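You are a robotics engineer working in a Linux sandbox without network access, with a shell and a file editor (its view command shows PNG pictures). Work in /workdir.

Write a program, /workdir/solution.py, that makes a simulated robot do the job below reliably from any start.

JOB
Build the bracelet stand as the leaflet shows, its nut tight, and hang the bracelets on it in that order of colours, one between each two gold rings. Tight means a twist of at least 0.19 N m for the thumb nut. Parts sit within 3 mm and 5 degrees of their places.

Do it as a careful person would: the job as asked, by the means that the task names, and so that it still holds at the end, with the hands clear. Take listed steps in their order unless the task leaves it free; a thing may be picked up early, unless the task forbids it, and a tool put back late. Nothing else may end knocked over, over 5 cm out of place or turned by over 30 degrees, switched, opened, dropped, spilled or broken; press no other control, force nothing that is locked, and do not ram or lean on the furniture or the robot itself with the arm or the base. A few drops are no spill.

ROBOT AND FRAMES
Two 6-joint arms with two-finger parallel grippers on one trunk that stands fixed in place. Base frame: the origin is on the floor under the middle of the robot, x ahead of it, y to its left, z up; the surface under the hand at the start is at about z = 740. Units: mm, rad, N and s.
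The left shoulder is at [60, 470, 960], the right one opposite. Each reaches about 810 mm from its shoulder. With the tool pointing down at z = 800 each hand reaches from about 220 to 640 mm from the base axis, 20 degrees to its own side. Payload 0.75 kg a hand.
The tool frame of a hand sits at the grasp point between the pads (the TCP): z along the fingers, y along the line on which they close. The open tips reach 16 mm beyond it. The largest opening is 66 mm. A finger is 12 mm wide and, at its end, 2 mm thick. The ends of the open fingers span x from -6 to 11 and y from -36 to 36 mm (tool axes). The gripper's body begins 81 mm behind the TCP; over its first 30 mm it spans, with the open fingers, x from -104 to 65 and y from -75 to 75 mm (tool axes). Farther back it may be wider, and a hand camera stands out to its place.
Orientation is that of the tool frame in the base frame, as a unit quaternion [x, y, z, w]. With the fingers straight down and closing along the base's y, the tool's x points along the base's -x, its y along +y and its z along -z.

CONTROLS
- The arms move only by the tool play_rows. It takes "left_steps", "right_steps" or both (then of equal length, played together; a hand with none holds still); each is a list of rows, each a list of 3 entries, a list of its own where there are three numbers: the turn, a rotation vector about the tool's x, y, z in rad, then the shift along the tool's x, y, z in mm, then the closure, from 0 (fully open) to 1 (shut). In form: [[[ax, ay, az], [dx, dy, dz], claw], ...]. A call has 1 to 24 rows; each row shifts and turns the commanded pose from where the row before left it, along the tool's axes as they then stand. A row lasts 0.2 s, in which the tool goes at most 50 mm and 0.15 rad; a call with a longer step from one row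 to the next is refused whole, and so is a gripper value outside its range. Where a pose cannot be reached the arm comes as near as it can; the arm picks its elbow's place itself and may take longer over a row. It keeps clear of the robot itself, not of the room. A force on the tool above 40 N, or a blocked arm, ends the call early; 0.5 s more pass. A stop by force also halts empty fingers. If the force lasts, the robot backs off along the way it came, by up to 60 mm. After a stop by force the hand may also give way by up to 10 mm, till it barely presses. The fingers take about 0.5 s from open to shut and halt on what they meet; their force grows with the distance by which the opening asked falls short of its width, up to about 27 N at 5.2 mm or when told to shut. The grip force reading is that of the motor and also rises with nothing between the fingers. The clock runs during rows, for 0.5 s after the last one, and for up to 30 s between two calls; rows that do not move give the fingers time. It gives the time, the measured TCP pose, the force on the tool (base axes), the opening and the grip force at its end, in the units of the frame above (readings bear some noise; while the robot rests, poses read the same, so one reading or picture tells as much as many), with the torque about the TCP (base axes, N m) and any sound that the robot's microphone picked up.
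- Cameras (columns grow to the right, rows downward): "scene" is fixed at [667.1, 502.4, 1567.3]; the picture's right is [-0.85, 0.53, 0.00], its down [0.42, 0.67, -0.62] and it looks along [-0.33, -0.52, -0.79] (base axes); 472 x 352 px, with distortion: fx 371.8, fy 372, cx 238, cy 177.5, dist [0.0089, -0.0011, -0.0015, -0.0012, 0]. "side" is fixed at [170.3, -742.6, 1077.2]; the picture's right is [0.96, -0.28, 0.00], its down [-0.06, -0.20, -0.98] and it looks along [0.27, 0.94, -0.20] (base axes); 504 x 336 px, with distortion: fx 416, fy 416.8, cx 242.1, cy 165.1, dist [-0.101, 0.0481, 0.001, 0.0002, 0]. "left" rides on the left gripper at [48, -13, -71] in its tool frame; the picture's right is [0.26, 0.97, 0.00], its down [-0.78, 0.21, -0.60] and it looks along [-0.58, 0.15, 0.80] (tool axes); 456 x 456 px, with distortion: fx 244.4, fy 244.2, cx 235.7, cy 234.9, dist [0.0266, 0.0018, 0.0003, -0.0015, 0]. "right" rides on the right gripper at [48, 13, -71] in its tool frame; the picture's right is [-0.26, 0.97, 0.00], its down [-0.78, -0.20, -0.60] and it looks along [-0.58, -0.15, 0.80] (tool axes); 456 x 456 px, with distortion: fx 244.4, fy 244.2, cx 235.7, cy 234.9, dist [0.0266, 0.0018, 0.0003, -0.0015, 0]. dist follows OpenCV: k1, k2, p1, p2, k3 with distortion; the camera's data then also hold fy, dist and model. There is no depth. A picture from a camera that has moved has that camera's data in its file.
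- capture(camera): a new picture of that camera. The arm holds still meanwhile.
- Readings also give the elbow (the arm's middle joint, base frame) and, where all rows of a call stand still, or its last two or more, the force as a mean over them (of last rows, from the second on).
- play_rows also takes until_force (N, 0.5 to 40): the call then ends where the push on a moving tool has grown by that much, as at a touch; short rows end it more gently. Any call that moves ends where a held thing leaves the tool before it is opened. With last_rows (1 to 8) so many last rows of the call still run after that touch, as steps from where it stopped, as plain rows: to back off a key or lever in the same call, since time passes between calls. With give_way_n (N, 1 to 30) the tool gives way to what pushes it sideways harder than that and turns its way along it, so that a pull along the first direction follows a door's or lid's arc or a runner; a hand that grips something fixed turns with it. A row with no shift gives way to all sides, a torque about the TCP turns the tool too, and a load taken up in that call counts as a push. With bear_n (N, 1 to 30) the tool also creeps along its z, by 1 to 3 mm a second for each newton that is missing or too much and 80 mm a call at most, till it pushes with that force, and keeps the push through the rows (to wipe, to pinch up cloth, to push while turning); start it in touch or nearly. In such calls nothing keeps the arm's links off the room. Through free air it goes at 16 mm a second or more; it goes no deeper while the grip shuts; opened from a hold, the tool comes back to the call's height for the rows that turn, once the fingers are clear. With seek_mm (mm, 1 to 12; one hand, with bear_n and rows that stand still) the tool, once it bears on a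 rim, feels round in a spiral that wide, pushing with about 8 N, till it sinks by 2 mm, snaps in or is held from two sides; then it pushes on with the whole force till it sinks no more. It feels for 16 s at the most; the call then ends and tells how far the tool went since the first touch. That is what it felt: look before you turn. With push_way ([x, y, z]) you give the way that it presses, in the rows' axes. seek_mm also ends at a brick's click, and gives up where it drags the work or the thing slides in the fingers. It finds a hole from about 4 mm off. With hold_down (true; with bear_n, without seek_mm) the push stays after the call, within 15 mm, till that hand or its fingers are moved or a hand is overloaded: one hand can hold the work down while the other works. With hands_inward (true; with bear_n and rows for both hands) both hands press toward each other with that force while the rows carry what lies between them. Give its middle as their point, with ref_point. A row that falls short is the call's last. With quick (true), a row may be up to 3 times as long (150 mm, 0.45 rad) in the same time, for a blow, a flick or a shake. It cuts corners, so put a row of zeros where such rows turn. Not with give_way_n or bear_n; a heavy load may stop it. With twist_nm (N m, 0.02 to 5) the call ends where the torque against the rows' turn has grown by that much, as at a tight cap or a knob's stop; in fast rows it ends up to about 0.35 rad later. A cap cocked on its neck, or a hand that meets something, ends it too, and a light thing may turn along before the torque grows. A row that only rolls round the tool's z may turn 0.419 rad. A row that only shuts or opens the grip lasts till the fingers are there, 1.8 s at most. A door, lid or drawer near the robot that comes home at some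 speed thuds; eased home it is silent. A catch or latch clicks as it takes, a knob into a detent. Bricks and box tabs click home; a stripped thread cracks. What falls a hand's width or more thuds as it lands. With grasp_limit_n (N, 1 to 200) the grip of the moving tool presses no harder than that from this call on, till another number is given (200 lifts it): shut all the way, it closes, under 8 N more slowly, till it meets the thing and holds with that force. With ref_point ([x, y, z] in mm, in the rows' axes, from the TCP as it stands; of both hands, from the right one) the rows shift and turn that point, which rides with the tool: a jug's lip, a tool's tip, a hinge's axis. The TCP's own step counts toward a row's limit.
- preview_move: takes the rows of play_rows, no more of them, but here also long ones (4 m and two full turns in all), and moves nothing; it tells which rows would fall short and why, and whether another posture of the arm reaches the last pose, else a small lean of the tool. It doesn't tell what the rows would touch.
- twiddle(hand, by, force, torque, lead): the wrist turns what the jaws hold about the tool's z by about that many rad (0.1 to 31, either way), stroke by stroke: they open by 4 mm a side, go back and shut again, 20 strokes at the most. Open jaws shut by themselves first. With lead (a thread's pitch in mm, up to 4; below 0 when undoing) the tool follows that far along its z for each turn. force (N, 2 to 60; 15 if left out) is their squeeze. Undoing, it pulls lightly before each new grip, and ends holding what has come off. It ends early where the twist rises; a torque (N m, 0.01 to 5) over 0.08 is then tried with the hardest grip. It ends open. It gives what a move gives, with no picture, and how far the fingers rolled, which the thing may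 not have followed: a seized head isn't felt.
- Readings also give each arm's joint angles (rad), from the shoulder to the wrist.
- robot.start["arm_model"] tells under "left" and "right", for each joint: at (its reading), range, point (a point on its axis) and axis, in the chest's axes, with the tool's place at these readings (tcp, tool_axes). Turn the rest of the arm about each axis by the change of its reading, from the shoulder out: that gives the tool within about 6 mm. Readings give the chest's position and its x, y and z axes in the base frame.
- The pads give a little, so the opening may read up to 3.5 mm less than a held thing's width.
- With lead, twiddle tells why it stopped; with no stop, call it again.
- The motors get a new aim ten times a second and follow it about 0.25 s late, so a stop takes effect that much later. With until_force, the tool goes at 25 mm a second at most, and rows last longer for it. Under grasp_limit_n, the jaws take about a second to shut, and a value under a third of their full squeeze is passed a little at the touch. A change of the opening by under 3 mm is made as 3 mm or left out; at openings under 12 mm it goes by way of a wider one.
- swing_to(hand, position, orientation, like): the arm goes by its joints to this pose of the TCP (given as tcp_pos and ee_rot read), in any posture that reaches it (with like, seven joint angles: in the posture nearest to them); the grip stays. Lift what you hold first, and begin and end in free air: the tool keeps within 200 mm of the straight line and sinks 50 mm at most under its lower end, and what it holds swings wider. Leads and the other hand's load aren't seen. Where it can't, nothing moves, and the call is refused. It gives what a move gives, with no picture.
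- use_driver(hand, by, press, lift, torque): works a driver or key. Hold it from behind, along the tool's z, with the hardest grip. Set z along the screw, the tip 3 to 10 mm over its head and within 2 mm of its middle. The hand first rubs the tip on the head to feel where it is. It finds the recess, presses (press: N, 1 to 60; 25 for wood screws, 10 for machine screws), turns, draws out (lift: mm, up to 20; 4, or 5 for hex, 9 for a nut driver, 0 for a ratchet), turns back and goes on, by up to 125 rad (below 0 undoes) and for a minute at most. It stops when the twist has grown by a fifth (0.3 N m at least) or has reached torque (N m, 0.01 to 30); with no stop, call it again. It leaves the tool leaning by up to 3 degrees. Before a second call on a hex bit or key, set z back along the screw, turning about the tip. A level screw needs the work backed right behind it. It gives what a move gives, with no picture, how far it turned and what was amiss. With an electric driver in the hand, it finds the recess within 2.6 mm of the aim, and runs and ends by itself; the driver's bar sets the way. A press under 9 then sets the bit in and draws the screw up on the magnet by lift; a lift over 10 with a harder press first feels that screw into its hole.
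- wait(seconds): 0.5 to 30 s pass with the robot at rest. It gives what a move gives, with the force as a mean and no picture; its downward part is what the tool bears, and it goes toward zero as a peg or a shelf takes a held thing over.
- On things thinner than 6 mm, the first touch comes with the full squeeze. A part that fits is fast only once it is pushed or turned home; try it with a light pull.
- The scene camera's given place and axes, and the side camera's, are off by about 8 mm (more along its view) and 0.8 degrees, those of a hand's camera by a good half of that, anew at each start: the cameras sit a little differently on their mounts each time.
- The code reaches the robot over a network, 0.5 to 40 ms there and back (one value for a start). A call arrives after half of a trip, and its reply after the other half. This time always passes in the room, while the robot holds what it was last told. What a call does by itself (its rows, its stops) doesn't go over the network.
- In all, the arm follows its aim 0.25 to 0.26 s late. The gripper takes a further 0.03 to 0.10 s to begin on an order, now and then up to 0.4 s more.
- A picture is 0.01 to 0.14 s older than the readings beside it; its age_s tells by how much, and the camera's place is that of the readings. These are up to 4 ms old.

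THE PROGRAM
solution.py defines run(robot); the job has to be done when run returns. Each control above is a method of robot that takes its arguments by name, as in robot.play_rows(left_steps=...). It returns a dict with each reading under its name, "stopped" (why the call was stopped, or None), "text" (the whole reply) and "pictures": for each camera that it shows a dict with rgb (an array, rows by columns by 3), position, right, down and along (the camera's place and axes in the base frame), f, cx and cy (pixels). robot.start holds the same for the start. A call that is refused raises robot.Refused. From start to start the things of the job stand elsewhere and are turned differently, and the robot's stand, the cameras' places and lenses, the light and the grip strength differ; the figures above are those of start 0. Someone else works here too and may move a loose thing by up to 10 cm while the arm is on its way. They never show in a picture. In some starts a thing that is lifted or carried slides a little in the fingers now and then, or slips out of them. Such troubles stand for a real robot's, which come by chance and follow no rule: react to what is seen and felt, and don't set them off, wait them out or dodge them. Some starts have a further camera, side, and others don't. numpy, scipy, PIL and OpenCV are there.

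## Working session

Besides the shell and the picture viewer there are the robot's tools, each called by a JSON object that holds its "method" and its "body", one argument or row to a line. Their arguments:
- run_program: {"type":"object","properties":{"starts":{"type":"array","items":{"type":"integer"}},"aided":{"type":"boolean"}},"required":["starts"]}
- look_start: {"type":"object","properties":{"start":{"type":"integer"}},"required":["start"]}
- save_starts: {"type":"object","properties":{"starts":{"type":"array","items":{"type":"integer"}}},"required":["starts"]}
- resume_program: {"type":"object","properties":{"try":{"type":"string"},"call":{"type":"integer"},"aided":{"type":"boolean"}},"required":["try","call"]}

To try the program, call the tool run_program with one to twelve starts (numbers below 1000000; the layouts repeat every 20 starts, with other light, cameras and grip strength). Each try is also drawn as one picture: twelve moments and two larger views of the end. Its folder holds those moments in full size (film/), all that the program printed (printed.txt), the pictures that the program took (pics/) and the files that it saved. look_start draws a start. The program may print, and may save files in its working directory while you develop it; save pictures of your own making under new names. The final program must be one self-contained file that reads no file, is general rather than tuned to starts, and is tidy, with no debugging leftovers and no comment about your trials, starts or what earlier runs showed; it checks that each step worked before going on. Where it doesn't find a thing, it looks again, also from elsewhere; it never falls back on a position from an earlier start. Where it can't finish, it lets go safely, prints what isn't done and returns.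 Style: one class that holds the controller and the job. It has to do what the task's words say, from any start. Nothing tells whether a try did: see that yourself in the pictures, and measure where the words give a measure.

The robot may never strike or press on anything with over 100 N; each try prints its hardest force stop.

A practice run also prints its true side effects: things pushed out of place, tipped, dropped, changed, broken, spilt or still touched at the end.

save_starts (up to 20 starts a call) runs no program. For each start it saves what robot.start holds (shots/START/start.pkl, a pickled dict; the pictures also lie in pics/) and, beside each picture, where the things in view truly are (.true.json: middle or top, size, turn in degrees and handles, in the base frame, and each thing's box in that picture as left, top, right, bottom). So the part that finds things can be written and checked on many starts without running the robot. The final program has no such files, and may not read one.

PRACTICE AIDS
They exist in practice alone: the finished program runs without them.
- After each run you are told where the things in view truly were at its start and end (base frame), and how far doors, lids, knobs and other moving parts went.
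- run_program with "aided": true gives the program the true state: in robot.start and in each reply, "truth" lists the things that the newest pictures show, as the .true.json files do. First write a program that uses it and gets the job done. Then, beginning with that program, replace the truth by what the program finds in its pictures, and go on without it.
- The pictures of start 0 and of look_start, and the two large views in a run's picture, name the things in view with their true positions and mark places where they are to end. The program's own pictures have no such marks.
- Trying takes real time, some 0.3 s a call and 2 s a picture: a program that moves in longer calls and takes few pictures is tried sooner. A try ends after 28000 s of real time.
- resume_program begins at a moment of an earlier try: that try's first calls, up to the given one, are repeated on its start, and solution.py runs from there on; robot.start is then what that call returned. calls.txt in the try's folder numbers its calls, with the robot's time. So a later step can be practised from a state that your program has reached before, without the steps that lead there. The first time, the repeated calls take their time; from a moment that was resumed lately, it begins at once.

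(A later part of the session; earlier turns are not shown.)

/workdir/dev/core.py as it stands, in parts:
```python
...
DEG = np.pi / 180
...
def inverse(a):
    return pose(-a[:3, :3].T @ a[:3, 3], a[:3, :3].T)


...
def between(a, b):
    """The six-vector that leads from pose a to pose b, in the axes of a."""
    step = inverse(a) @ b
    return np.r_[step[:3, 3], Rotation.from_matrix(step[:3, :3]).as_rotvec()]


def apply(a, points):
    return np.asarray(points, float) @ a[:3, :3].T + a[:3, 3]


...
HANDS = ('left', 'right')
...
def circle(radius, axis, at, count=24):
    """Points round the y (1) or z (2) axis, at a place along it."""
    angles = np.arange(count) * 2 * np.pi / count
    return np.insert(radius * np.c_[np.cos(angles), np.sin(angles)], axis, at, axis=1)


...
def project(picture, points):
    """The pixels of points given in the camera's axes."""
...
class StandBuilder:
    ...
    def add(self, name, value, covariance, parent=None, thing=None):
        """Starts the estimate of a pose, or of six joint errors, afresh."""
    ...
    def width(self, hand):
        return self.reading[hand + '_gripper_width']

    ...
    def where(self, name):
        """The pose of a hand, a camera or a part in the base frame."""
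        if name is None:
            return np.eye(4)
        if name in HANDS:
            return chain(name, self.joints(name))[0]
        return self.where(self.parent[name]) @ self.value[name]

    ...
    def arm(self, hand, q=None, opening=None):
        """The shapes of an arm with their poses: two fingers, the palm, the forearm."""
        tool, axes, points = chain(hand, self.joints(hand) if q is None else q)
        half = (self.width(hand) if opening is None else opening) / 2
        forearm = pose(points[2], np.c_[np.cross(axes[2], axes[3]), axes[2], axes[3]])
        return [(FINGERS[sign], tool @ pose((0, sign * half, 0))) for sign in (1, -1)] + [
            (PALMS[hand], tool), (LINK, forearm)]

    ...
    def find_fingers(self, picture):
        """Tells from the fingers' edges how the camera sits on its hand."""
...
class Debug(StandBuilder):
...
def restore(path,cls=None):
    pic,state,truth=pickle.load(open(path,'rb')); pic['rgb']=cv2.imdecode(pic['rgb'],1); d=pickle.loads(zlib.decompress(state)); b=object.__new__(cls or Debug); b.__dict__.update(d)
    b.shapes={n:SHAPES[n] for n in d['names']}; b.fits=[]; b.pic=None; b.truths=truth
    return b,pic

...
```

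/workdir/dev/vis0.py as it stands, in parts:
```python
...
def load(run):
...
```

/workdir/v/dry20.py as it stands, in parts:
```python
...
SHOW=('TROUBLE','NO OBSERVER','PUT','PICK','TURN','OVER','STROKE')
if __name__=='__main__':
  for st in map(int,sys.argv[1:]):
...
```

View /workdir/v/a.png

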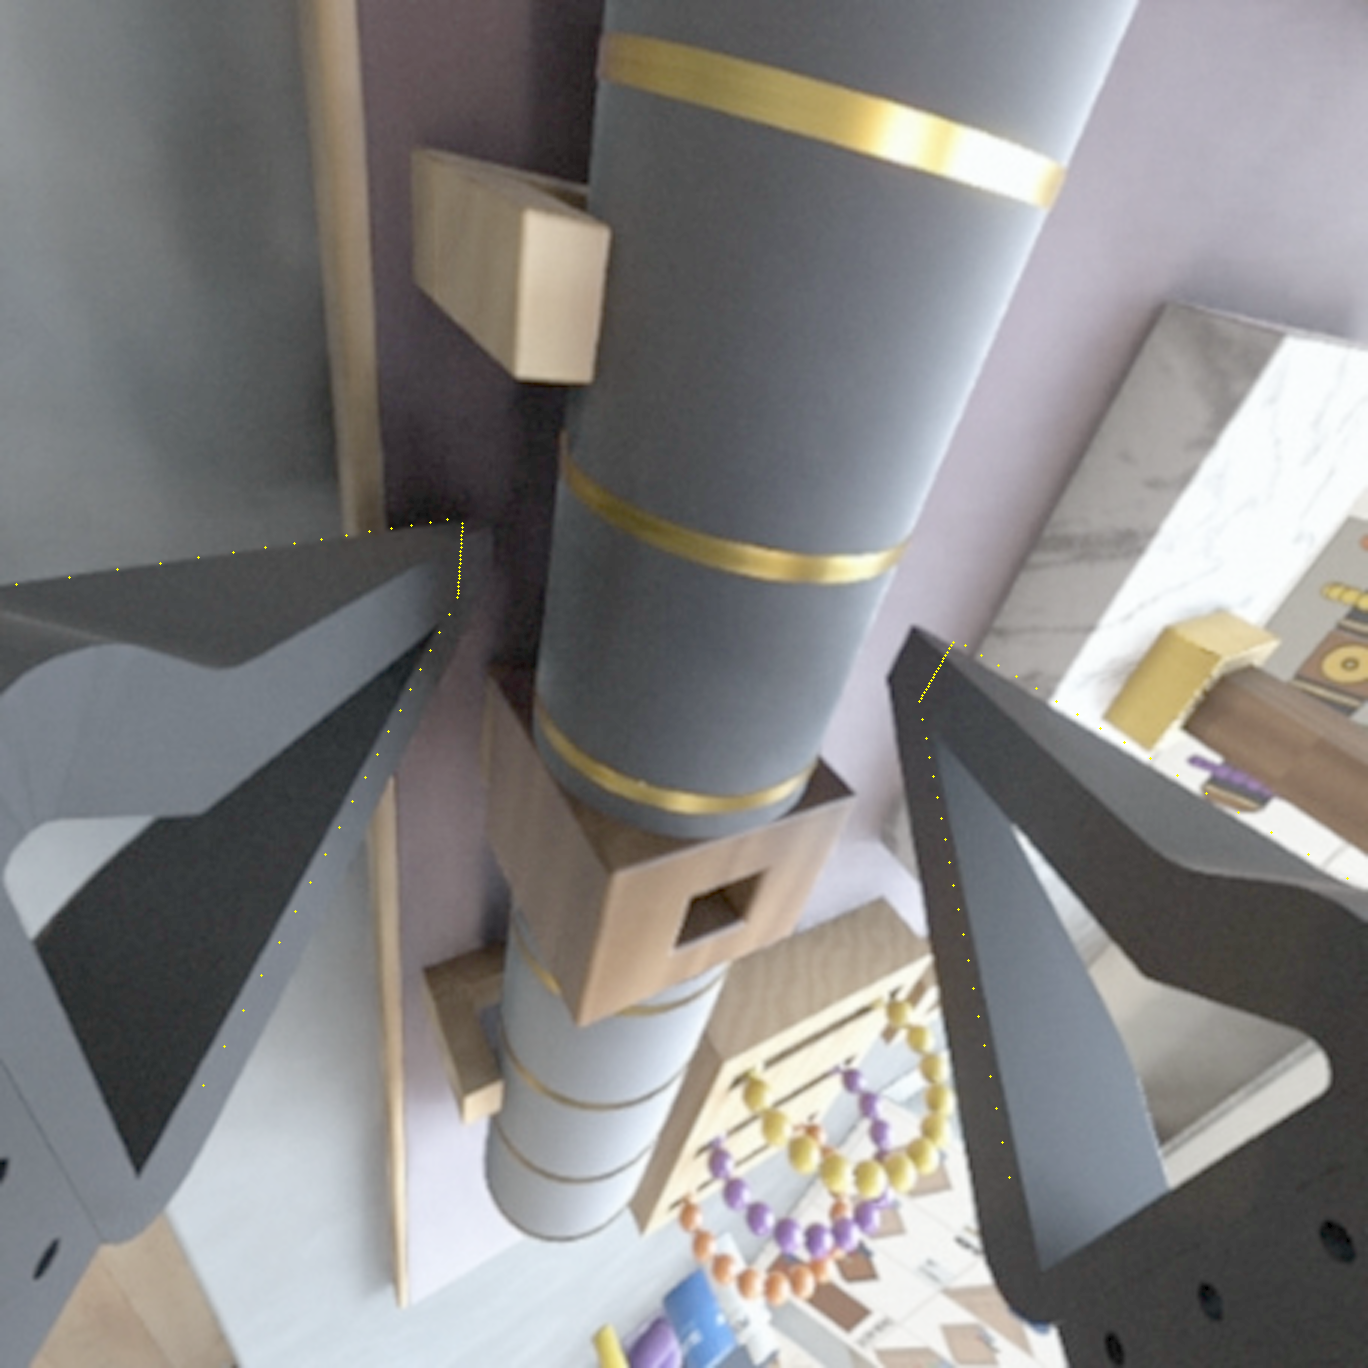

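```bash
cd /workdir && cat src/d_find.py
```

```text
    # ------------------------------------------------------------ finding

    def discover(self, pictures, name, parent, guesses, least):
        """Tries a thing at each guess, a pose with its covariance, and keeps the best of those that
        most pictures show with a share above least. If there is none, nothing changes."""
        before, options = self.memory(), []
        self.dbg = []
        for guess, doubt in guesses:
            self.add(name, guess, doubt, parent, SHAPES[name])
            fits = [(picture, self.fit(picture, name, 0)) for picture in pictures]
            fits = [(picture, fit) for picture, fit in fits if fit]
            good = [(picture, fit) for picture, fit in fits if fit.share > least and fit.count > 16]
            self.dbg.append((round(float(sum(f.share * f.count ** 0.3 for _, f in fits)), 2), [round(float(f.share), 2) for _, f in fits], guess[:3, 3].round().tolist(), guess[:3, 2].round(1).tolist()))
            if 2 * len(good) > len(pictures):
                rating = sum(fit.share * fit.count ** 0.3 for _, fit in fits)
                options.append((rating, guess, doubt, *good[0]))
        self.recall(before)
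        self.dbg.sort(reverse=True)
        if options:
            _, guess, doubt, picture, fit = max(options, key=itemgetter(0))
            self.add(name, guess, 4 * doubt, parent, SHAPES[name])
            self.take_in(picture, name, fit)
            for picture in pictures:
                self.track(picture, name)
        self.say('FOUND' if options else 'NOT FOUND', name, self.P(name, parent) if options else '', self.dbg[:2])
        return bool(options)

    def find_base(self, name, near):
        """Looks for the board or the foot round a pose, ever wider, with each camera in turn."""
        if name == 'board':
            spacing, doubt = 50, spread((35, 35, 1), (0.05, 0.05, 3))
        else:
            spacing, doubt = 33, spread((20, 20, 0.2), (0.1, 0.1, 10))
        sweeps = (100, [0]), (200, [0, -10, 10]), (100, [-20, 20, -30, 30, -50, 50])
        for camera, (reach, yaws) in product(('scene',) + HANDS, sweeps):
            steps = range(-reach, reach + 1, spacing)
            guesses = [(near @ pose((x, y, 0)) @ spun(yaw), doubt)
                       for x, y, yaw in product(steps, steps, yaws)]
            if self.discover([self.capture(camera)], name, self.parent.get(name), guesses, 0.55):
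                return
            self.clear_off()
        raise RuntimeError(f'the {name} is nowhere to be seen')

    def shown(self, picture, points):
        """The pixels of those points on the board that nothing known hides in a picture."""
        camera, points = self.where(picture['camera']), apply(self.where('board'), points)
        seen = apply(inverse(camera), points)
        covered = hidden(camera[:3, 3], points, self.screen(None, picture['camera']))
        return project(picture, seen[in_view(picture, seen) & ~covered])

    def gold_spots(self, picture):
        """The places on and round the board where a picture shows gold, or the white glare on a
        small shiny face, that is nothing known."""
        x, y = np.mgrid[-200:200:3., -420:420:3.]
        z = np.interp(board_edge(x, y), (0, 25), (13, 1))
        camera = self.where(picture['camera'])
        places = apply(self.where('board'), np.stack([x, y, z], -1))
        seen = apply(inverse(camera), places)
        pixels = project(picture, seen)
        white = pick(picture['rgb'].min(2), pixels)
        glare = cv2.morphologyEx(white, cv2.MORPH_TOPHAT, np.ones((15, 15))) > 90
        gold = (pick(np.float32(goldness(picture)), pixels) + glare / 2) * in_view(picture, seen)
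        some = gold > 0.1
        solids = self.screen(None, picture['camera'], margin=3)
        gold[some] *= ~hidden(camera[:3, 3], places[some], solids)
        gold[abs(board_edge(x, y)) < 7] *= 0.5
        gold = cv2.GaussianBlur(gold, (0, 0), 3.5)
        peaks = np.argwhere((gold == cv2.dilate(gold, np.ones((9, 9)))) & (gold > 0.12))
        return [(x[i, j], y[i, j]) for i, j in sorted(peaks, key=lambda ij: -gold[tuple(ij)])[:4]]

    def spot(self, picture, name, least=0.45):
        """Looks for the sleeve or the nut in a picture. Tells whether it is there."""
        self.shapes.pop(name, None)
        half, yaws = (16, range(0, 90, 18)) if name == 'sleeve' else (11, [0])
        guesses = [guess for x, y in self.gold_spots(picture)
                   for guess in resting_poses(x, y, half, yaws)]
        found = self.discover([picture], name, 'board', guesses, least)
        if found and self.value[name][2, 2] > np.cos(2 * DEG):
            self.lying.add(name)
        elif found:
            self.lying.discard(name)
        return found

    def scan(self, x, y):
        """Looks down on a place on the board with the nearer hand. Tells whether it can."""
        hand = 'left' if y >= 0 else 'right'
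        target = apply(self.where('board'), corners(around(x, 55), around(y, 90), (30, 30))[::2])
        if abs(y) < 120:
            self.park(OTHER[hand])
        if not self.view(hand, target, -15 * SIDE[hand], 70, 260, but=self.shapes):
            return False
        self.look(hand)
        return True

    def keepsake(self, picture, label):
        """A hand camera's picture for later use. Its camera stays behind over the board, under the
        label, and a mask leaves out the fingers and the edges of what is known."""
        camera, unknown = picture['camera'], np.ones(picture['rgb'].shape[:2], np.float32)
        for name in self.shapes:
            at = self.relative(name, camera)[0]
            points = self.visible_contour(picture, name, at)[0]
            for pixel in np.rint(project(picture, apply(at, points))).astype(int):
                cv2.circle(unknown, pixel, 4, 0, cv2.FILLED)
        for thing, at in self.arm(self.parent[camera])[:2]:
            points = apply(inverse(self.where(camera)) @ at, thing.points[thing.points[:, 2] > -40])
            cv2.fillConvexPoly(unknown, cv2.convexHull(np.int32(project(picture, points))), 0)
        self.add(label, np.eye(4), 0, camera)
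        self.attach(label, 'board')
        kept = dict(picture, camera=label, eye=self.value[label], unknown=unknown)
        kept.pop('strength', None)
        return kept

    def look_round(self, target, distance, sights):
        """Pictures of target points on the board along several lines of sight (heading and dip)."""
        hand, pictures = 'left' if target[:, 1].mean() > 0 else 'right', []
        self.park(OTHER[hand])
        for heading, dip in sights:
            if self.view(hand, apply(self.where('board'), target), -heading * SIDE[hand], dip,
                         distance, but=self.shapes):
                self.look(hand)
                pictures.append(self.keepsake(self.picture, f'view {len(pictures)}'))
        self.park(hand)
        return pictures

    def usual_places(self, name):
        """The poses on the board at which a part is kept or mounted, as far as they are free."""
        mate = self.relative(ONTO[name], 'board')[0]
        if name not in BAYS:
            kept = [pose(ON_BOARD[name])] if name in ON_BOARD else []
            return kept + [mate @ at @ spun(yaw)
                           for at, yaw in product(COURSES[name][2:], range(-30, 46, 15))]
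        hung = [mate @ pose((0, y * np.sign(BAYS[name]), HANGING)) for y in range(31, 128, 8)]
        taken = [self.relative(other, 'board')[0] for other in BAYS if other in self.shapes]
        return [at for at in SLOTS + hung if all(norm((at - other)[:3, 3]) > 14 for other in taken)]

    def colouring(self, picture, name, at):
        """How well a picture's colours suit a missing part at a pose on the board, from 0 to 1."""
        thing = SHAPES[name]
        pixels = self.shown(picture, apply(at, thing.beads if name in BAYS else thing.points * 0.9))
        return pick(likeness(picture, name), pixels[None]).mean() if len(pixels) else 0

    def plausible(self, pictures, name, at):
        """Whether a missing part at a pose on the board rests on something and has its colour."""
        points = apply(at, SHAPES[name].points)
        solids = gather([(thing, self.relative(other, 'board')[0], 0)
                         for other, thing in self.shapes.items()])
        afloat = min(gap(points, solids), points[:, 2].min() - TABLE)
        if afloat > 5.5 or afloat < -5.5 and name not in BAYS:
            return False
        colourings = (self.colouring(picture, name, at) for picture in pictures)
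        return name in ('post', 'bar') or max(colourings) > 0.3

    def candidates(self, pictures, name, place, scatter):
        """The plausible poses of a missing part round a place on the board, the best first."""
        poses = hunt(name, pictures, place, scatter, self.random) if pictures else []
        return [at for at in poses if self.plausible(pictures, name, at)]

    def glimpse(self, name, place):
        """The likeliest pose of a missing part round a place on the board, from afar, or None."""
        area = corners(around(place[0], 85), around(place[1], 100), (20, 20))
        pictures = self.look_round(area, 320, ((10, 75), (80, 55), (-5, 45)))
        poses = self.candidates(pictures, name, place, 65)
        doubt = spread(2, 160 / SHAPES[name].size)
        guesses = [(at, doubt) for at in poses + self.usual_places(name)]
        if not self.discover(pictures, name, 'board', guesses, 0.42):
            return poses[0] if poses else None
        self.shapes.pop(name)
        return self.value[name]

    def confirm(self, name, at):
        """Looks closely whether a part is near a pose on the board, and which way round."""
        thing = SHAPES[name]
        box = apply(at, corners(*zip(thing.points.min(0), thing.points.max(0))))
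        pictures = self.look_round(box, 115 + 0.7 * thing.size, ((10, 65), (70, 45), (25, 25)))
        poses = [at] + self.candidates(pictures, name, box[:, :2].mean(0), 18)[:1]
        guesses = [(some @ turned, spread(2, 160 / thing.size))
                   for some in poses for turned in lookalikes(thing)]
        return self.discover(pictures, name, 'board', guesses, 0.44 if name in GOLDEN else 0.48)

    def search(self, name):
        """Looks for a missing part, first round its last place, then all over the board."""
        self.shapes.pop(name, None)
        last = self.relative(name, 'board')[0][:2, 3] if name in self.value else np.zeros(2)
        if name in self.lying and self.scan(*last) and self.spot(self.picture, name):
            return
        self.lying.discard(name)
        for place in [last] + sorted(SURVEY, key=lambda xy: norm(xy - last)):
            at = self.glimpse(name, np.array(place))
            if at is not None and self.confirm(name, at):
                return
        raise RuntimeError(f'the {name} is nowhere to be seen')

    def refit(self, name):
        """Searches the latest picture widely for how a part has slid or rolled in the fingers."""
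        lever = adjoint(inverse(self.value[name]) @ pose(PINCH))
        doubt, twist = self.leeway(name, 3) + spread(1, 1), lever[:, 3 if name == 'bar' else 4]
        guesses = [(self.value[name] @ motion(twist * angle), doubt)
                   for angle in np.linspace(-0.5, 0.5, 41)]
        return self.discover([self.picture], name, self.parent[name], guesses, 0.45)

    def inspect(self, name):
        """Takes a closer look at how a small part lies."""
        place = self.where(name)[:3, 3]
        hand = 'left' if self.value[name][1, 3] > -40 else 'right'
        self.park(OTHER[hand])
        if self.view(hand, place + corners(14, 14, (8, 8)), -30 * SIDE[hand], 55, 150, but=(name,)):
            self.look(hand)
            if not self.spot(self.picture, name):
                self.search(name)

    def slot_colour(self, slot):
        """The colour of the bracelet in a slot, as the latest picture shows it, or None."""
        ring = circle(RING_RADIUS, 1, 0, 60)
        pixels = self.shown(self.picture, ring[ring[:, 2] > 5] + slot[:3, 3])
        if len(pixels) < 12:
            return None
        return np.median(pick(self.picture['rgb'], pixels[None])[0], axis=0)

    def survey(self, _):
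        """Finds the board and everything on it, and gets to know the arms on the way."""
        for hand in HANDS:
            self.find_fingers(dict(self.robot.start['pictures'][hand], camera=hand + ' camera'))
        self.find_base('board', self.site)
        self.site = self.where('board')
        for name, place in ON_BOARD.items():
            self.add(name, pose(place), spread((1, 1, 0.2), (0.3, 0.3, 1)), 'board', SHAPES[name])
        for name, slot in zip(BAYS, SLOTS):
            self.add(name, slot, RACKED, 'board', SHAPES[name])
        for hand in HANDS:
            self.park(hand)
            self.look(hand)
        for name in BAYS:
            self.shapes.pop(name)
        colours = [[] for _ in SLOTS]
        for count, place in enumerate(SURVEY + SECOND_SURVEY):
            missing = [name for name in GOLDEN if name not in self.shapes]
            if count >= 4 and not missing and all(colours):
                break
            if self.scan(*place):
                for name in missing:
                    self.spot(self.picture, name, 0.52 if name == 'sleeve' else 0.45)
                for colour, seen in zip(map(self.slot_colour, SLOTS), colours):
                    if colour is not None:
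                        seen.append(colour)
        self.site = self.where('board')
        if not all(colours):
            raise RuntimeError('the bracelets cannot all be seen')
        hues = np.array([hue(np.median(seen, axis=0)) for seen in colours])
        self.say('HUES', hues.round())
        misfit = hue_gap(hues[:, None], list(HUES.values()))
        for slot, index in zip(SLOTS, linear_sum_assignment(misfit ** 2)[1]):
            name = list(HUES)[index]
            self.add(name, slot, RACKED, 'board', SHAPES[name])
```

```bash
cd /workdir && sed -n 1,200p src/b_pictures.py; ls shots | wc -l; ls runs/*/start.pkl | wc -l
```

```text
# ---------------------------------------------------------------- pictures

QUARTER_TURN = np.float32([[0, 1], [-1, 0]])


def camera_pose(picture):
    axes = np.array([picture['right'], picture['down'], picture['along']]).T
    return pose(picture['position'], Rotation.from_matrix(axes).as_matrix())


def project(picture, points):
    """The pixels of points given in the camera's axes."""
    x, y = np.moveaxis(points[..., :2] / np.maximum(points[..., 2:], 1e-3), -1, 0)
    k1, k2, p1, p2, k3 = picture['dist']
    r2 = np.minimum(x * x + y * y, 2.5)
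    scale = 1 + r2 * (k1 + r2 * (k2 + r2 * k3))
    u = x * scale + 2 * p1 * x * y + p2 * (r2 + 2 * x * x)
    v = y * scale + 2 * p2 * x * y + p1 * (r2 + 2 * y * y)
    return np.stack([picture['f'] * u + picture['cx'], picture['fy'] * v + picture['cy']], -1)


def in_view(picture, points, border=4):
    size = np.array(picture['rgb'].shape[1::-1])
    pixels = project(picture, points)
    return (points[..., 2] > 15) & np.all((pixels > border) & (pixels < size - 1 - border), -1)


def pick(image, pixels):
    """The values of an image at a grid of pixels."""
    pixels = pixels.astype(np.float32)
    return cv2.remap(image, pixels[..., 0], pixels[..., 1], cv2.INTER_LINEAR,
                     borderMode=cv2.BORDER_REPLICATE)


def hue(colour):
    return cv2.cvtColor(np.float32([[colour]]), cv2.COLOR_RGB2HSV)[0, 0, 0]


def hue_gap(a, b):
    return abs((a - b + 180) % 360 - 180)


def goldness(picture):
    """How golden each pixel is, from 0 to 1."""
    red, green, blue = np.moveaxis(np.log(cv2.GaussianBlur(picture['rgb'], (0, 0), 0.8) + 8.), 2, 0)
    glare = np.clip((green - 5.4) / 0.15, 0, 1)
    return (np.clip((2.5 + 3 * glare) * (green - blue) - 0.6 + 0.3 * glare, 0, 1)
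            * (red > green - 0.05) * (red - green < 0.9 * (green - blue)))


def likeness(picture, name):
    """How well each pixel's colour suits a part, from 0 to 1."""
    if name not in HUES:
        return goldness(picture) * (name in GOLDEN)
    smooth = cv2.GaussianBlur(picture['rgb'].astype(np.float32) + 8, (0, 0), 0.8)
    hues, saturation, _ = cv2.split(cv2.cvtColor(smooth, cv2.COLOR_RGB2HSV))
    off = hue_gap(hues, HUES[name]) / (11 if HUES[name] < 60 else 18)
    return np.clip(2 - off, 0, 1) * np.clip(5 * saturation - 1.5, 0, 1)


def contour(picture, thing, eye, spacing):
    """Points along a shape's edges and outlines as seen from the eye, about spacing pixels apart.

    Also gives their tangents and the number of the line that each lies on."""
    lines = [thing.edges]
    for a, b, radius in thing.rods:
        axis = unit(b - a)
        out = eye - a - axis * ((eye - a) @ axis)
        ratio = min(radius / norm(out), 1)
        for side in (1, -1):
            way = ratio * unit(out) + side * np.sqrt(1 - ratio ** 2) * np.cross(axis, unit(out))
            lines.append([(a + radius * way, b + radius * way)])
    lines = np.concatenate(lines)
    rays = unit(lines - eye)
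    counts = (norm(rays[:, 0] - rays[:, 1], axis=1) * picture['f'] / spacing + 0.5).astype(int)
    line = np.repeat(np.arange(len(lines)), counts)
    share = (np.arange(len(line)) - np.repeat(np.cumsum(counts) - counts, counts) + 1)
    along = (lines[:, 1] - lines[:, 0])[line]
    points, tangents = lines[line, 0] + along * (share / (counts[line] + 1))[:, None], unit(along)
    if len(thing.beads):
        sight = unit(eye - thing.beads)[:, None]
        across = unit(np.cross(sight, (0.3, 0.1, 0.9)))
        ring = circle(1, 2, 0, 10)
        out = ring[:, :1] * across + ring[:, 1:2] * np.cross(sight, across)
        points = (thing.beads[:, None] + BEAD_RADIUS * out).reshape(-1, 3)
        tangents = np.cross(sight, out).reshape(-1, 3)
        line = np.repeat(np.arange(len(thing.beads)), len(ring))
    return points, tangents, line


def image_motion(picture, at, points, tangents):
    """Pixels and normals of contour points of a thing whose pose in the camera is at, and how
    the pixels move with that pose."""
    seen = apply(at, points)
    pixels = project(picture, seen)
    along = unit(project(picture, apply(at, points + 0.1 * tangents)) - pixels)
    slopes = np.concatenate([np.broadcast_to(np.eye(2), (len(seen), 2, 2)),
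                             -seen[:, :2, None] / seen[:, 2:, None]], axis=2)
    slopes = slopes * picture['f'] / seen[:, 2:, None] @ at[:3, :3]
    jacobian = np.concatenate([slopes, np.cross(points[:, None], slopes)], axis=2)
    return pixels, along @ QUARTER_TURN, jacobian


def edge_strength(picture, level):
    """Edge strength above its surroundings, for eight normals, at 1 / 2 ** level of full size and
    with a border of zeros."""
    if 'strength' not in picture:
        image = cv2.GaussianBlur(np.log(picture['rgb'].astype(np.float32) + 15), (0, 0), 0.7)
        dx, dy = (cv2.Sobel(image, -1, *order, scale=1 / 8) for order in ((1, 0), (0, 1)))
        xx, xy, yy = (cv2.transform(a, np.ones((1, 3))) for a in (dx * dx, dx * dy, dy * dy))
        size = np.sqrt(xx + yy) + 1e-6
        size = picture.get('unknown', 1) / (size + 0.03 + cv2.GaussianBlur(size, (0, 0), 4)) / size
        maps = [np.maximum((xx - yy) * np.cos(a) + 2 * xy * np.sin(a), 0) * size
                for a in np.arange(8, dtype=np.float32) * np.float32(np.pi / 4)]
        pyramid = [cv2.GaussianBlur(np.dstack(maps), (0, 0), 0.7)]
        for _ in range(3):
            pyramid.append(cv2.pyrDown(pyramid[-1]))
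        border = ((1, 1), (1, 1), (0, 0))
        picture['strength'] = [np.pad(a - cv2.blur(a, (11, 11)), border) * 1.6 ** k
                               for k, a in enumerate(pyramid)]
    return picture['strength'][level]


def strength_at(picture, level, pixels, normals):
    """The strength of edges with these normals at these pixels."""
    strength = edge_strength(picture, level)
    bins = np.rint(np.arctan2(normals[..., 1], normals[..., 0]) * 8 / np.pi).astype(int) % 8
    u, v = (np.clip(pixels[..., k] / 2 ** level + 1.5, 0, strength.shape[1 - k] - 1).astype(int)
            for k in (0, 1))
    return strength[v, u, bins]


def rough_fit(picture, at, covariance, points, tangents, random):
    """Searches the poses that the covariance allows for those whose contour lies on edges."""
    pixels, normals, jacobian = image_motion(picture, at, points, tangents)
    moves = (jacobian @ np.linalg.cholesky(covariance)).reshape(-1, 6)
    _, sizes, modes = np.linalg.svd(moves / np.sqrt(len(points)), full_matrices=False)
    blur, tried = max(norm(sizes), 1.), random.normal(size=(2000, 6)) * 1.3 * (sizes > 0.4)
    while True:
        blur *= 0.6
        level = int(np.clip(np.log2(blur / 1.2), 0, 3))
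        shifted = pixels + (tried @ modes @ moves.T).reshape(len(tried), -1, 2)
        score = strength_at(picture, level, shifted, normals).mean(1) - 0.001 * (tried ** 2).sum(1)
        best = tried[np.argsort(-score)[:40]]
        if blur < 0.5:
            return at @ motion(np.linalg.cholesky(covariance) @ (best[:5].mean(0) @ modes))
        jitter = np.minimum(0.45 * blur / (sizes + 1e-9), 0.7) * (sizes > 0.4)
        varied = np.repeat(best, 20, axis=0) + random.normal(size=(800, 6)) * jitter
        tried = np.vstack([best, varied])


def find_edges(picture, pixels, normals, reach):
    """Looks along each normal for the likeliest edge within reach: its pixel and its weight."""
    if 'linear' not in picture:
        picture['linear'] = (picture['rgb'].astype(np.float32) / 255) ** 2.2
    steps = np.arange(-reach - 2, reach + 2.1, 0.25)
    line = pixels[:, None] + normals[:, None] * steps[:, None]
    along = (normals @ QUARTER_TURN)[:, None]
    profile = sum(pick(picture['linear'], line + k * along) for k in (-1, 0, 1)) / 3
    slope = 4 * norm(gaussian_filter1d(profile, 2, axis=1, order=1), axis=2)
    before, here, after = slope[:, :-2], slope[:, 1:-1], slope[:, 2:]
    steps = steps[1:-1]
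    score = ((here >= before) & (here > after) & (abs(steps) <= reach)) * np.sqrt(here) \
        * np.exp(-0.5 * (steps / (0.6 * reach)) ** 2)
    index = np.arange(len(pixels)), score.argmax(1)
    a, b, c = before[index], here[index], after[index]
    found = steps[index[1]] + 0.125 * np.clip((a - c) / (a - 2 * b + c - 1e-12), -1, 1)
    contrast = b / (norm(profile.mean(1), axis=1) + 0.02) * (score[index] > 0)
    return pixels + normals * found[:, None], np.clip((contrast - 0.05) / 0.15, 0, 1)


def distinctness(pixels, normals, points, line):
    """How much each contour point counts. Lines that fall together in the picture count as one."""
    i, j = KDTree(pixels).query_pairs(4, output_type='ndarray').T
    close = (abs(((pixels[i] - pixels[j]) * normals[i]).sum(1)) < 2) \
        & (abs((normals[i] * normals[j]).sum(1)) > 0.9)
    own = (line[i] == line[j]) | (norm(points[i] - points[j], axis=1) < 2.5)
    same, total = (1 + np.bincount(np.r_[i[some], j[some]], minlength=len(pixels))
                   for some in (close & own, close))
    return same / total


def fine_fit(picture, at, prior, covariance, points, tangents, line):
    """Fits a pose to the edges near its contour.

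    Gives the pose, the information and the gradient about the prior, and how many points fitted."""
    stiffness = np.linalg.inv(covariance)
    crowd = np.bincount(line)[line]
    for reach, tolerance in ((3, 1.5), (2.5, 0.9), (2, 0.6), (2, 0.6)):
        pixels, normals, jacobian = image_motion(picture, at, points, tangents)
        found, weights = find_edges(picture, pixels, normals, reach)
        counts = distinctness(pixels, normals, points, line)
        for _ in range(3):
            pixels, normals, jacobian = image_motion(picture, at, points, tangents)
            rows = np.einsum('nc,nck->nk', normals, jacobian)
            bias = 0.2 ** 2 + (0.12 * norm(rows[:, :3], axis=1)) ** 2
            errors = ((found - pixels) * normals).sum(1)
            agrees = counts * weights / (1 + errors ** 2 / (tolerance ** 2 + bias)) ** 1.5
            weighted = rows.T * agrees * counts / (0.3 ** 2 + bias * (1 + crowd / 2))
            information, offset = weighted @ rows, between(prior, at)
20
46
```

```bash
cd /workdir && sed -n 200,215p src/b_pictures.py; cat > dev/fg.py <<'E'
from core import *
import glob,sys
files=sorted(glob.glob('/workdir/runs/*/start.pkl'))+sorted(glob.glob('/workdir/shots/*/start.pkl'))
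seen=set()
for f in files:
    n=f.split('/')[-2].split('start')[-1]
    if n in seen: continue
    seen.add(n)
    st=pickle.load(open(f,'rb'))
    for h in HANDS:
        out=[]
        for seed in range(4):
            b=Debug(SimpleNamespace(start=st)); b.random=np.random.default_rng(seed+1); m0=b.value[h+' camera']
            b.find_fingers(dict(st['pictures'][h],camera=h+' camera'))
            out.append((b.fits[-1][1].share,(b.value[h+' camera']-m0)[:3,3]))
        sh=np.array([o[0] for o in out]); d=np.array([o[1] for o in out])
        sd=np.sqrt(np.diag(b.covariance[b.slot[h+' camera'],b.slot[h+' camera']]))[:3]
        if sh.min()<0.75 or np.ptp(d,axis=0).max()>1 or abs(d).max()>9: print(n,h,(sh*100).round(),d[sh.argmax()],np.ptp(d,axis=0),sd)
print(len(seen))
E
cd dev && time python fg.py
```

```text
            information, offset = weighted @ rows, between(prior, at)
            gradient = weighted @ errors + information @ offset
            at = at @ motion(np.linalg.solve(information + stiffness,
                                             weighted @ errors - stiffness @ offset))
    return SimpleNamespace(pose=at, information=information, gradient=gradient,
                           lasting=lasting_doubt(at, points), strain=offset @ stiffness @ offset,
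                           share=agrees.sum() / counts.sum(), count=agrees.sum(),
                           points=counts.sum())


def lasting_doubt(at, points):
    """The covariance of what a fit gets wrong however many points it has: above all the distance
    of a thing, which it takes from its size, and the tilt of a small one."""
    centre, size = points.mean(0), norm(points.std(0))
    sight, lever = centre - inverse(at)[:3, 3], adjoint(pose(centre))
    along, tilt = np.outer(unit(sight), unit(sight)), min(3.2 / size, 0.3) ** 2
41 left [51. 53. 55. 55.] [0. 0. 0.] [0. 0. 0.] [4.5 4.5 4.5]
48 right [86. 86. 86. 86.] [-1.8 -1.2  9.9] [0. 0. 0.] [0.6 0.4 0.3]
3 right [71. 71. 71. 71.] [-7.4 -6.3  3.4] [0. 0. 0.] [0.6 0.5 0.4]
80 left [77. 77. 77. 77.] [-1.9  1.8  9.7] [0. 0. 0.] [0.6 0.4 0.3]
81 right [92. 92. 92. 92.] [10.1  4.8 -8.1] [0. 0. 0.] [0.5 0.4 0.4]
83 left [87. 87. 87. 87.] [-3.3  2.9  9.4] [0. 0. 0.] [0.5 0.4 0.3]
12 left [69. 69. 69. 69.] [-1.9  0.1 -1.1] [0. 0. 0.] [0.6 0.5 0.4]
13 right [95. 95. 95. 95.] [-5.7 -3.4 -9.3] [0. 0. 0.] [0.5 0.4 0.3]
17 left [51. 40. 39. 40.] [0. 0. 0.] [0. 0. 0.] [4.5 4.5 4.5]
4 right [87. 87. 87. 87.] [-4.6 -2.2  9. ] [0. 0. 0.] [0.5 0.4 0.3]
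8 left [74. 74. 74. 74.] [ 4.9  4.1 -2.4] [0. 0. 0.] [0.6 0.5 0.4]
53
real	0m26.013s
user	0m49.688s
sys	0m1.898s
```

```bash
cd /workdir/dev && cat > fv.py <<'E'
from core import *
def fingers(b,pic,k=1.3):
    h=pic['camera'].split()[0]
    im=cv2.resize(pic['rgb'],(600,600),interpolation=cv2.INTER_CUBIC); k=600/456
    im=(255*(im/255.)**0.6).astype(np.uint8)
    cam=b.where(pic['camera'])
    for thing,at in b.arm(h)[:2]:
        for e in thing.edges:
            P=np.linspace(e[0],e[1],20)
            for u in (project(pic,apply(inverse(cam)@at,P))+.5)*k: cv2.circle(im,(int(u[0]),int(u[1])),1,(255,255,0),-1)
    cv2.putText(im,'%.1f'%b.width(h),(5,20),0,.6,(255,255,0),1)
    return im[...,::-1]
if __name__=='__main__':
    ims=[]
    for f in ('runs/059_start91','shots/17'):
        st=pickle.load(open('/workdir/%s/start.pkl'%f,'rb')); b=Debug(SimpleNamespace(start=st)); m0=b.value['left camera']
        pic=dict(st['pictures']['left'],camera='left camera'); b.find_fingers(pic); print(b.fits[-1][1].share,between(m0,b.value['left camera'])/[1,1,1,DEG,DEG,DEG]); ims.append(fingers(b,pic))
    for n in (2,47,78,79):
        b,pic=restore('/workdir/runs/059_start91/p%03d.pkl'%n); print(n,pic['camera']); ims.append(fingers(b,pic))
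    cv2.imwrite('/workdir/v/a.png',np.vstack([np.hstack(ims[:3]),np.hstack(ims[3:])]))
E
python fv.py
```

```text
0.7962976869748718 [ 1.3 -6.1 -1.3  0.1  0.1 -0.4]
0.506892687227511 [0. 0. 0. 0. 0. 0.]
2 left camera
47 scene cameraTraceback (most recent call last):
  File "/workdir/dev/fv.py", line 19, in <module>
    b,pic=restore('/workdir/runs/059_start91/p%03d.pkl'%n); print(n,pic['camera']); ims.append(fingers(b,pic))
                                                                                               ~~~~~~~^^^^^^^
  File "/workdir/dev/fv.py", line 7, in fingers
    for thing,at in b.arm(h)[:2]:
                    ~~~~~^^^
  File "/workdir/dev/core.py", line 993, in arm
    tool, axes, points = chain(hand, self.joints(hand) if q is None else q)
                                     ~~~~~~~~~~~^^^^^^
  File "/workdir/dev/core.py", line 924, in joints
    q = self.read_joints(hand)
  File "/workdir/dev/core.py", line 913, in read_joints
    return np.delete(self.reading[hand + '_joint angles'], 2) * JOINT_SIGNS[hand]
                     ~~~~~~~~~~~~^^^^^^^^^^^^^^^^^^^^^^^^
KeyError: 'scene_joint angles'
```

View /workdir/v/a.png

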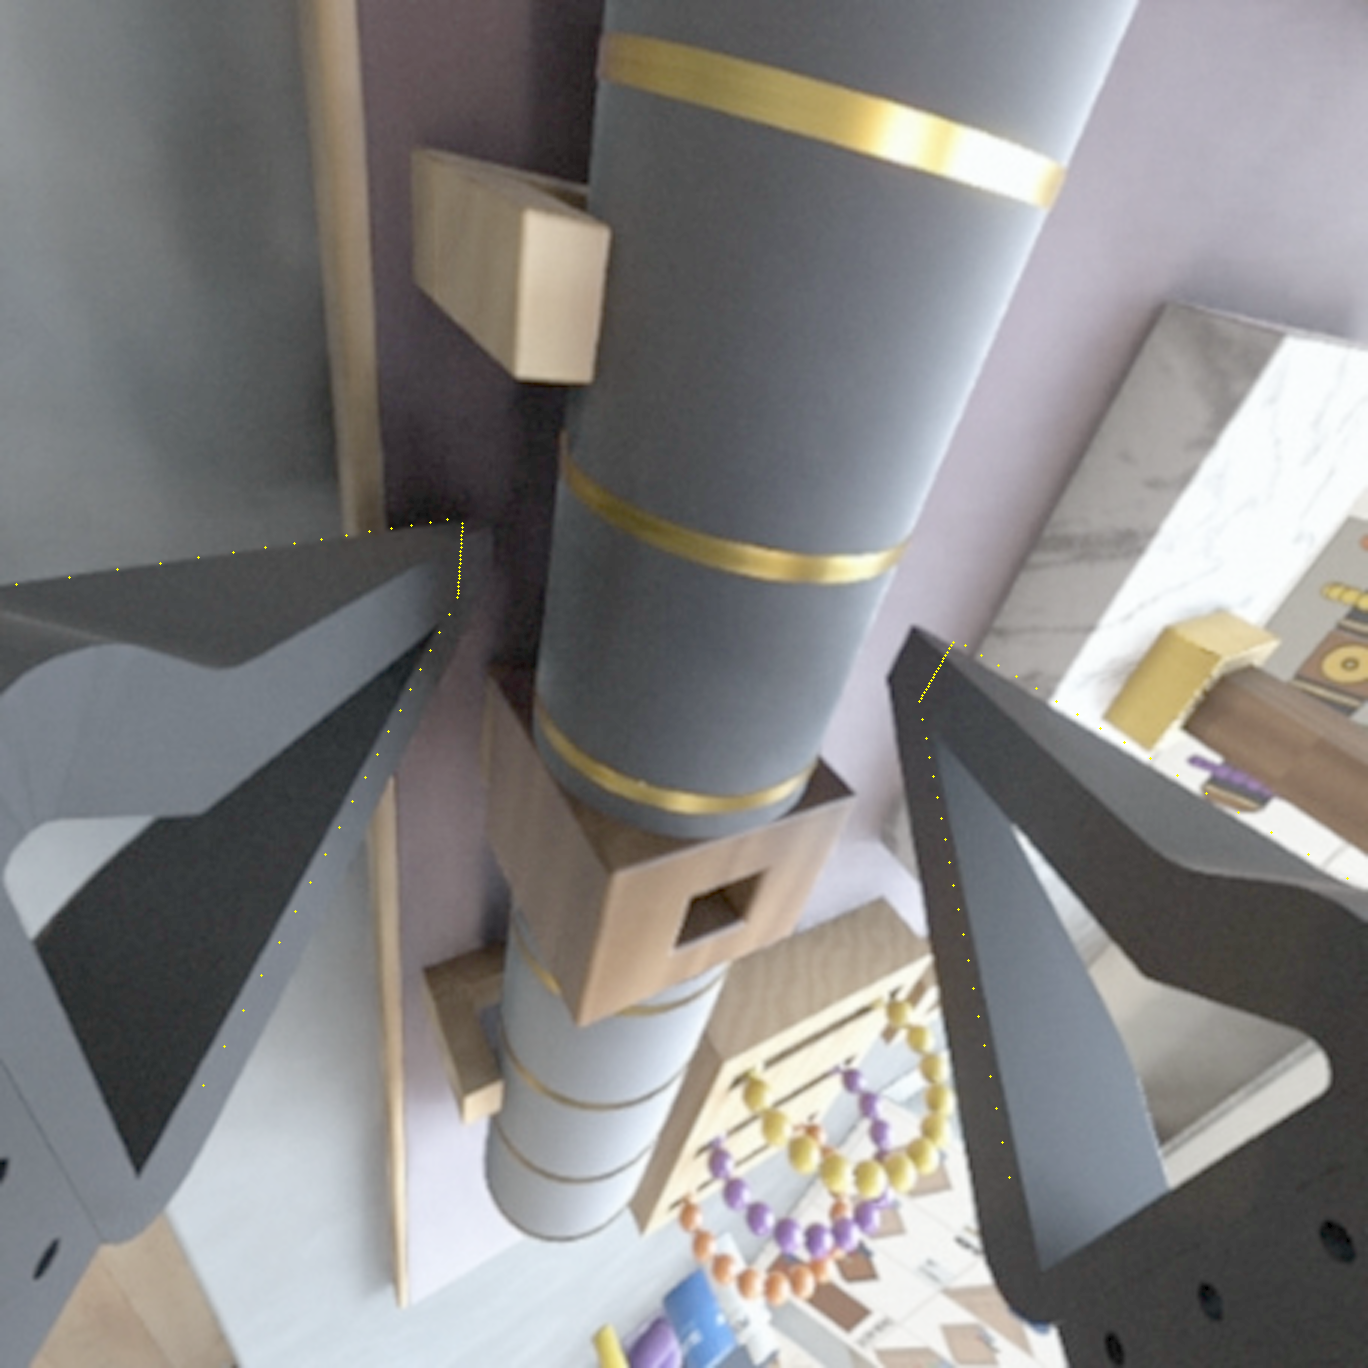

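```bash
cd /workdir/dev && sed -i 's/for n in (2,47,78,79)/for n in (2,4,76,78)/' fv.py && python fv.py
```

```text
0.7962976869748718 [ 1.3 -6.1 -1.3  0.1  0.1 -0.4]
0.506892687227511 [0. 0. 0. 0. 0. 0.]
2 left camera
4 left camera
76 left camera
78 left camera
```

View /workdir/v/a.png

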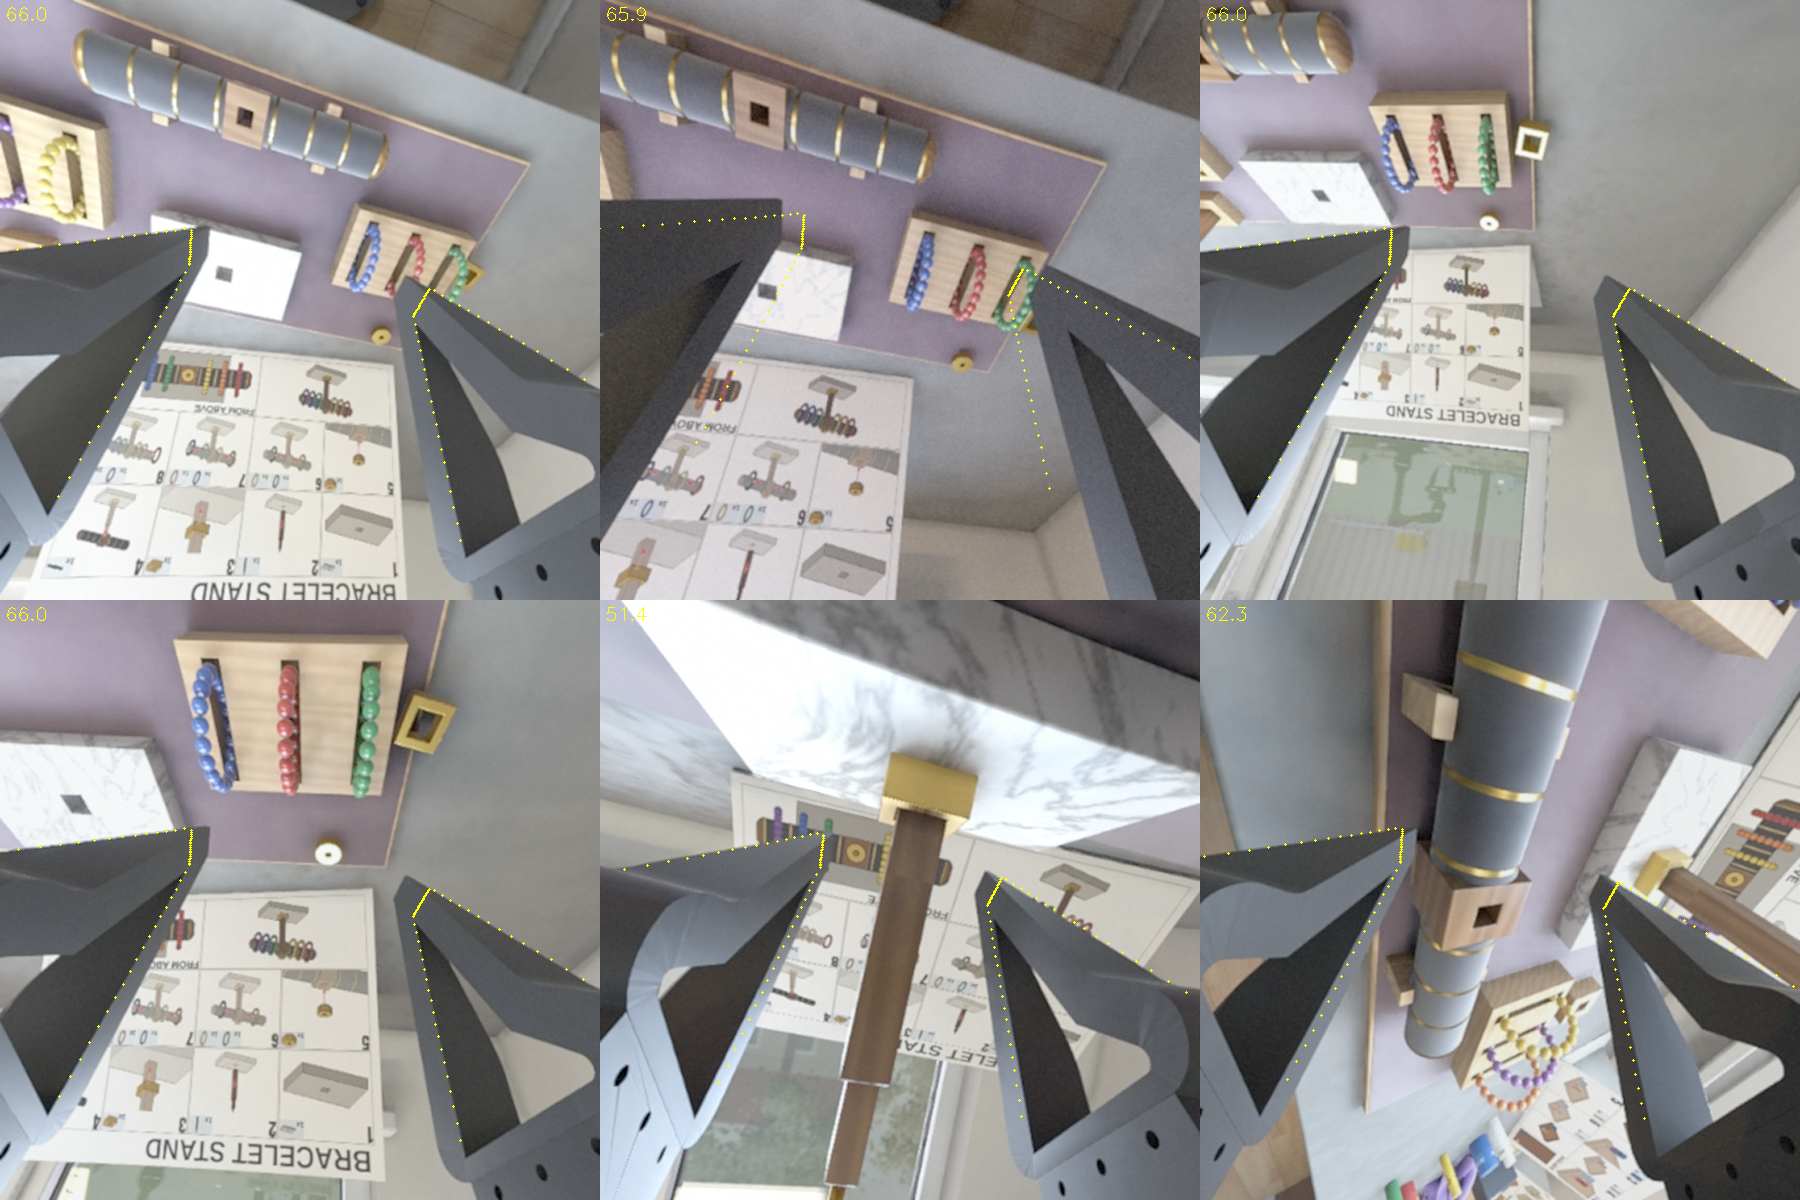

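{"method": "save_starts", "body": {
  "starts": [5000,5001,5002,5003,5004,5005,5006,5007,5008,5009,5010,5011,5012,5013,5014,5015,5016,5017,5018,5019]
}}

```text
shots/5000: start.pkl, pics/000_scene.true.json, pics/000_right.true.json, pics/000_left.true.json, pics/000_side.true.json
shots/5001: start.pkl, pics/000_scene.true.json, pics/000_right.true.json, pics/000_left.true.json, pics/000_side.true.json
shots/5002: start.pkl, pics/000_scene.true.json, pics/000_right.true.json, pics/000_left.true.json, pics/000_side.true.json
shots/5003: start.pkl, pics/000_scene.true.json, pics/000_right.true.json, pics/000_left.true.json, pics/000_side.true.json
shots/5004: start.pkl, pics/000_scene.true.json, pics/000_right.true.json, pics/000_left.true.json, pics/000_side.true.json
shots/5005: start.pkl, pics/000_scene.true.json, pics/000_right.true.json, pics/000_left.true.json, pics/000_side.true.json
shots/5006: start.pkl, pics/000_scene.true.json, pics/000_right.true.json, pics/000_left.true.json, pics/000_side.true.json
shots/5007: start.pkl, pics/000_scene.true.json, pics/000_right.true.json, pics/000_left.true.json, pics/000_side.true.json
shots/5008: start.pkl, pics/000_scene.true.json, pics/000_right.true.json, pics/000_left.true.json, pics/000_side.true.json
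shots/5009: start.pkl, pics/000_scene.true.json, pics/000_right.true.json, pics/000_left.true.json, pics/000_side.true.json
shots/5010: start.pkl, pics/000_scene.true.json, pics/000_right.true.json, pics/000_left.true.json, pics/000_side.true.json
shots/5011: start.pkl, pics/000_scene.true.json, pics/000_right.true.json, pics/000_left.true.json, pics/000_side.true.json
shots/5012: start.pkl, pics/000_scene.true.json, pics/000_right.true.json, pics/000_left.true.json, pics/000_side.true.json
shots/5013: start.pkl, pics/000_scene.true.json, pics/000_right.true.json, pics/000_left.true.json, pics/000_side.true.json
shots/5014: start.pkl, pics/000_scene.true.json, pics/000_right.true.json, pics/000_left.true.json, pics/000_side.true.json
shots/5015: start.pkl, pics/000_scene.true.json, pics/000_right.true.json, pics/000_left.true.json, pics/000_side.true.json
shots/5016: start.pkl, pics/000_scene.true.json, pics/000_right.true.json, pics/000_left.true.json, pics/000_side.true.json
shots/5017: start.pkl, pics/000_scene.true.json, pics/000_right.true.json, pics/000_left.true.json, pics/000_side.true.json
shots/5018: start.pkl, pics/000_scene.true.json, pics/000_right.true.json, pics/000_left.true.json, pics/000_side.true.json
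shots/5019: start.pkl, pics/000_scene.true.json, pics/000_right.true.json, pics/000_left.true.json, pics/000_side.true.json
```

{"method": "save_starts", "body": {
  "starts": [5020,5021,5022,5023,5024,5025,5026,5027,5028,5029,5030,5031,5032,5033,5034,5035,5036,5037,5038,5039]
}}

```text
shots/5020: start.pkl, pics/000_scene.true.json, pics/000_right.true.json, pics/000_left.true.json, pics/000_side.true.json
shots/5021: start.pkl, pics/000_scene.true.json, pics/000_right.true.json, pics/000_left.true.json, pics/000_side.true.json
shots/5022: start.pkl, pics/000_scene.true.json, pics/000_right.true.json, pics/000_left.true.json, pics/000_side.true.json
shots/5023: start.pkl, pics/000_scene.true.json, pics/000_right.true.json, pics/000_left.true.json, pics/000_side.true.json
shots/5024: start.pkl, pics/000_scene.true.json, pics/000_right.true.json, pics/000_left.true.json, pics/000_side.true.json
shots/5025: start.pkl, pics/000_scene.true.json, pics/000_right.true.json, pics/000_left.true.json, pics/000_side.true.json
shots/5026: start.pkl, pics/000_scene.true.json, pics/000_right.true.json, pics/000_left.true.json, pics/000_side.true.json
shots/5027: start.pkl, pics/000_scene.true.json, pics/000_right.true.json, pics/000_left.true.json, pics/000_side.true.json
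shots/5028: start.pkl, pics/000_scene.true.json, pics/000_right.true.json, pics/000_left.true.json, pics/000_side.true.json
shots/5029: start.pkl, pics/000_scene.true.json, pics/000_right.true.json, pics/000_left.true.json, pics/000_side.true.json
shots/5030: start.pkl, pics/000_scene.true.json, pics/000_right.true.json, pics/000_left.true.json, pics/000_side.true.json
shots/5031: start.pkl, pics/000_scene.true.json, pics/000_right.true.json, pics/000_left.true.json, pics/000_side.true.json
shots/5032: start.pkl, pics/000_scene.true.json, pics/000_right.true.json, pics/000_left.true.json, pics/000_side.true.json
shots/5033: start.pkl, pics/000_scene.true.json, pics/000_right.true.json, pics/000_left.true.json, pics/000_side.true.json
shots/5034: start.pkl, pics/000_scene.true.json, pics/000_right.true.json, pics/000_left.true.json, pics/000_side.true.json
shots/5035: start.pkl, pics/000_scene.true.json, pics/000_right.true.json, pics/000_left.true.json, pics/000_side.true.json
shots/5036: start.pkl, pics/000_scene.true.json, pics/000_right.true.json, pics/000_left.true.json, pics/000_side.true.json
shots/5037: start.pkl, pics/000_scene.true.json, pics/000_right.true.json, pics/000_left.true.json, pics/000_side.true.json
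shots/5038: start.pkl, pics/000_scene.true.json, pics/000_right.true.json, pics/000_left.true.json, pics/000_side.true.json
shots/5039: start.pkl, pics/000_scene.true.json, pics/000_right.true.json, pics/000_left.true.json, pics/000_side.true.json
```

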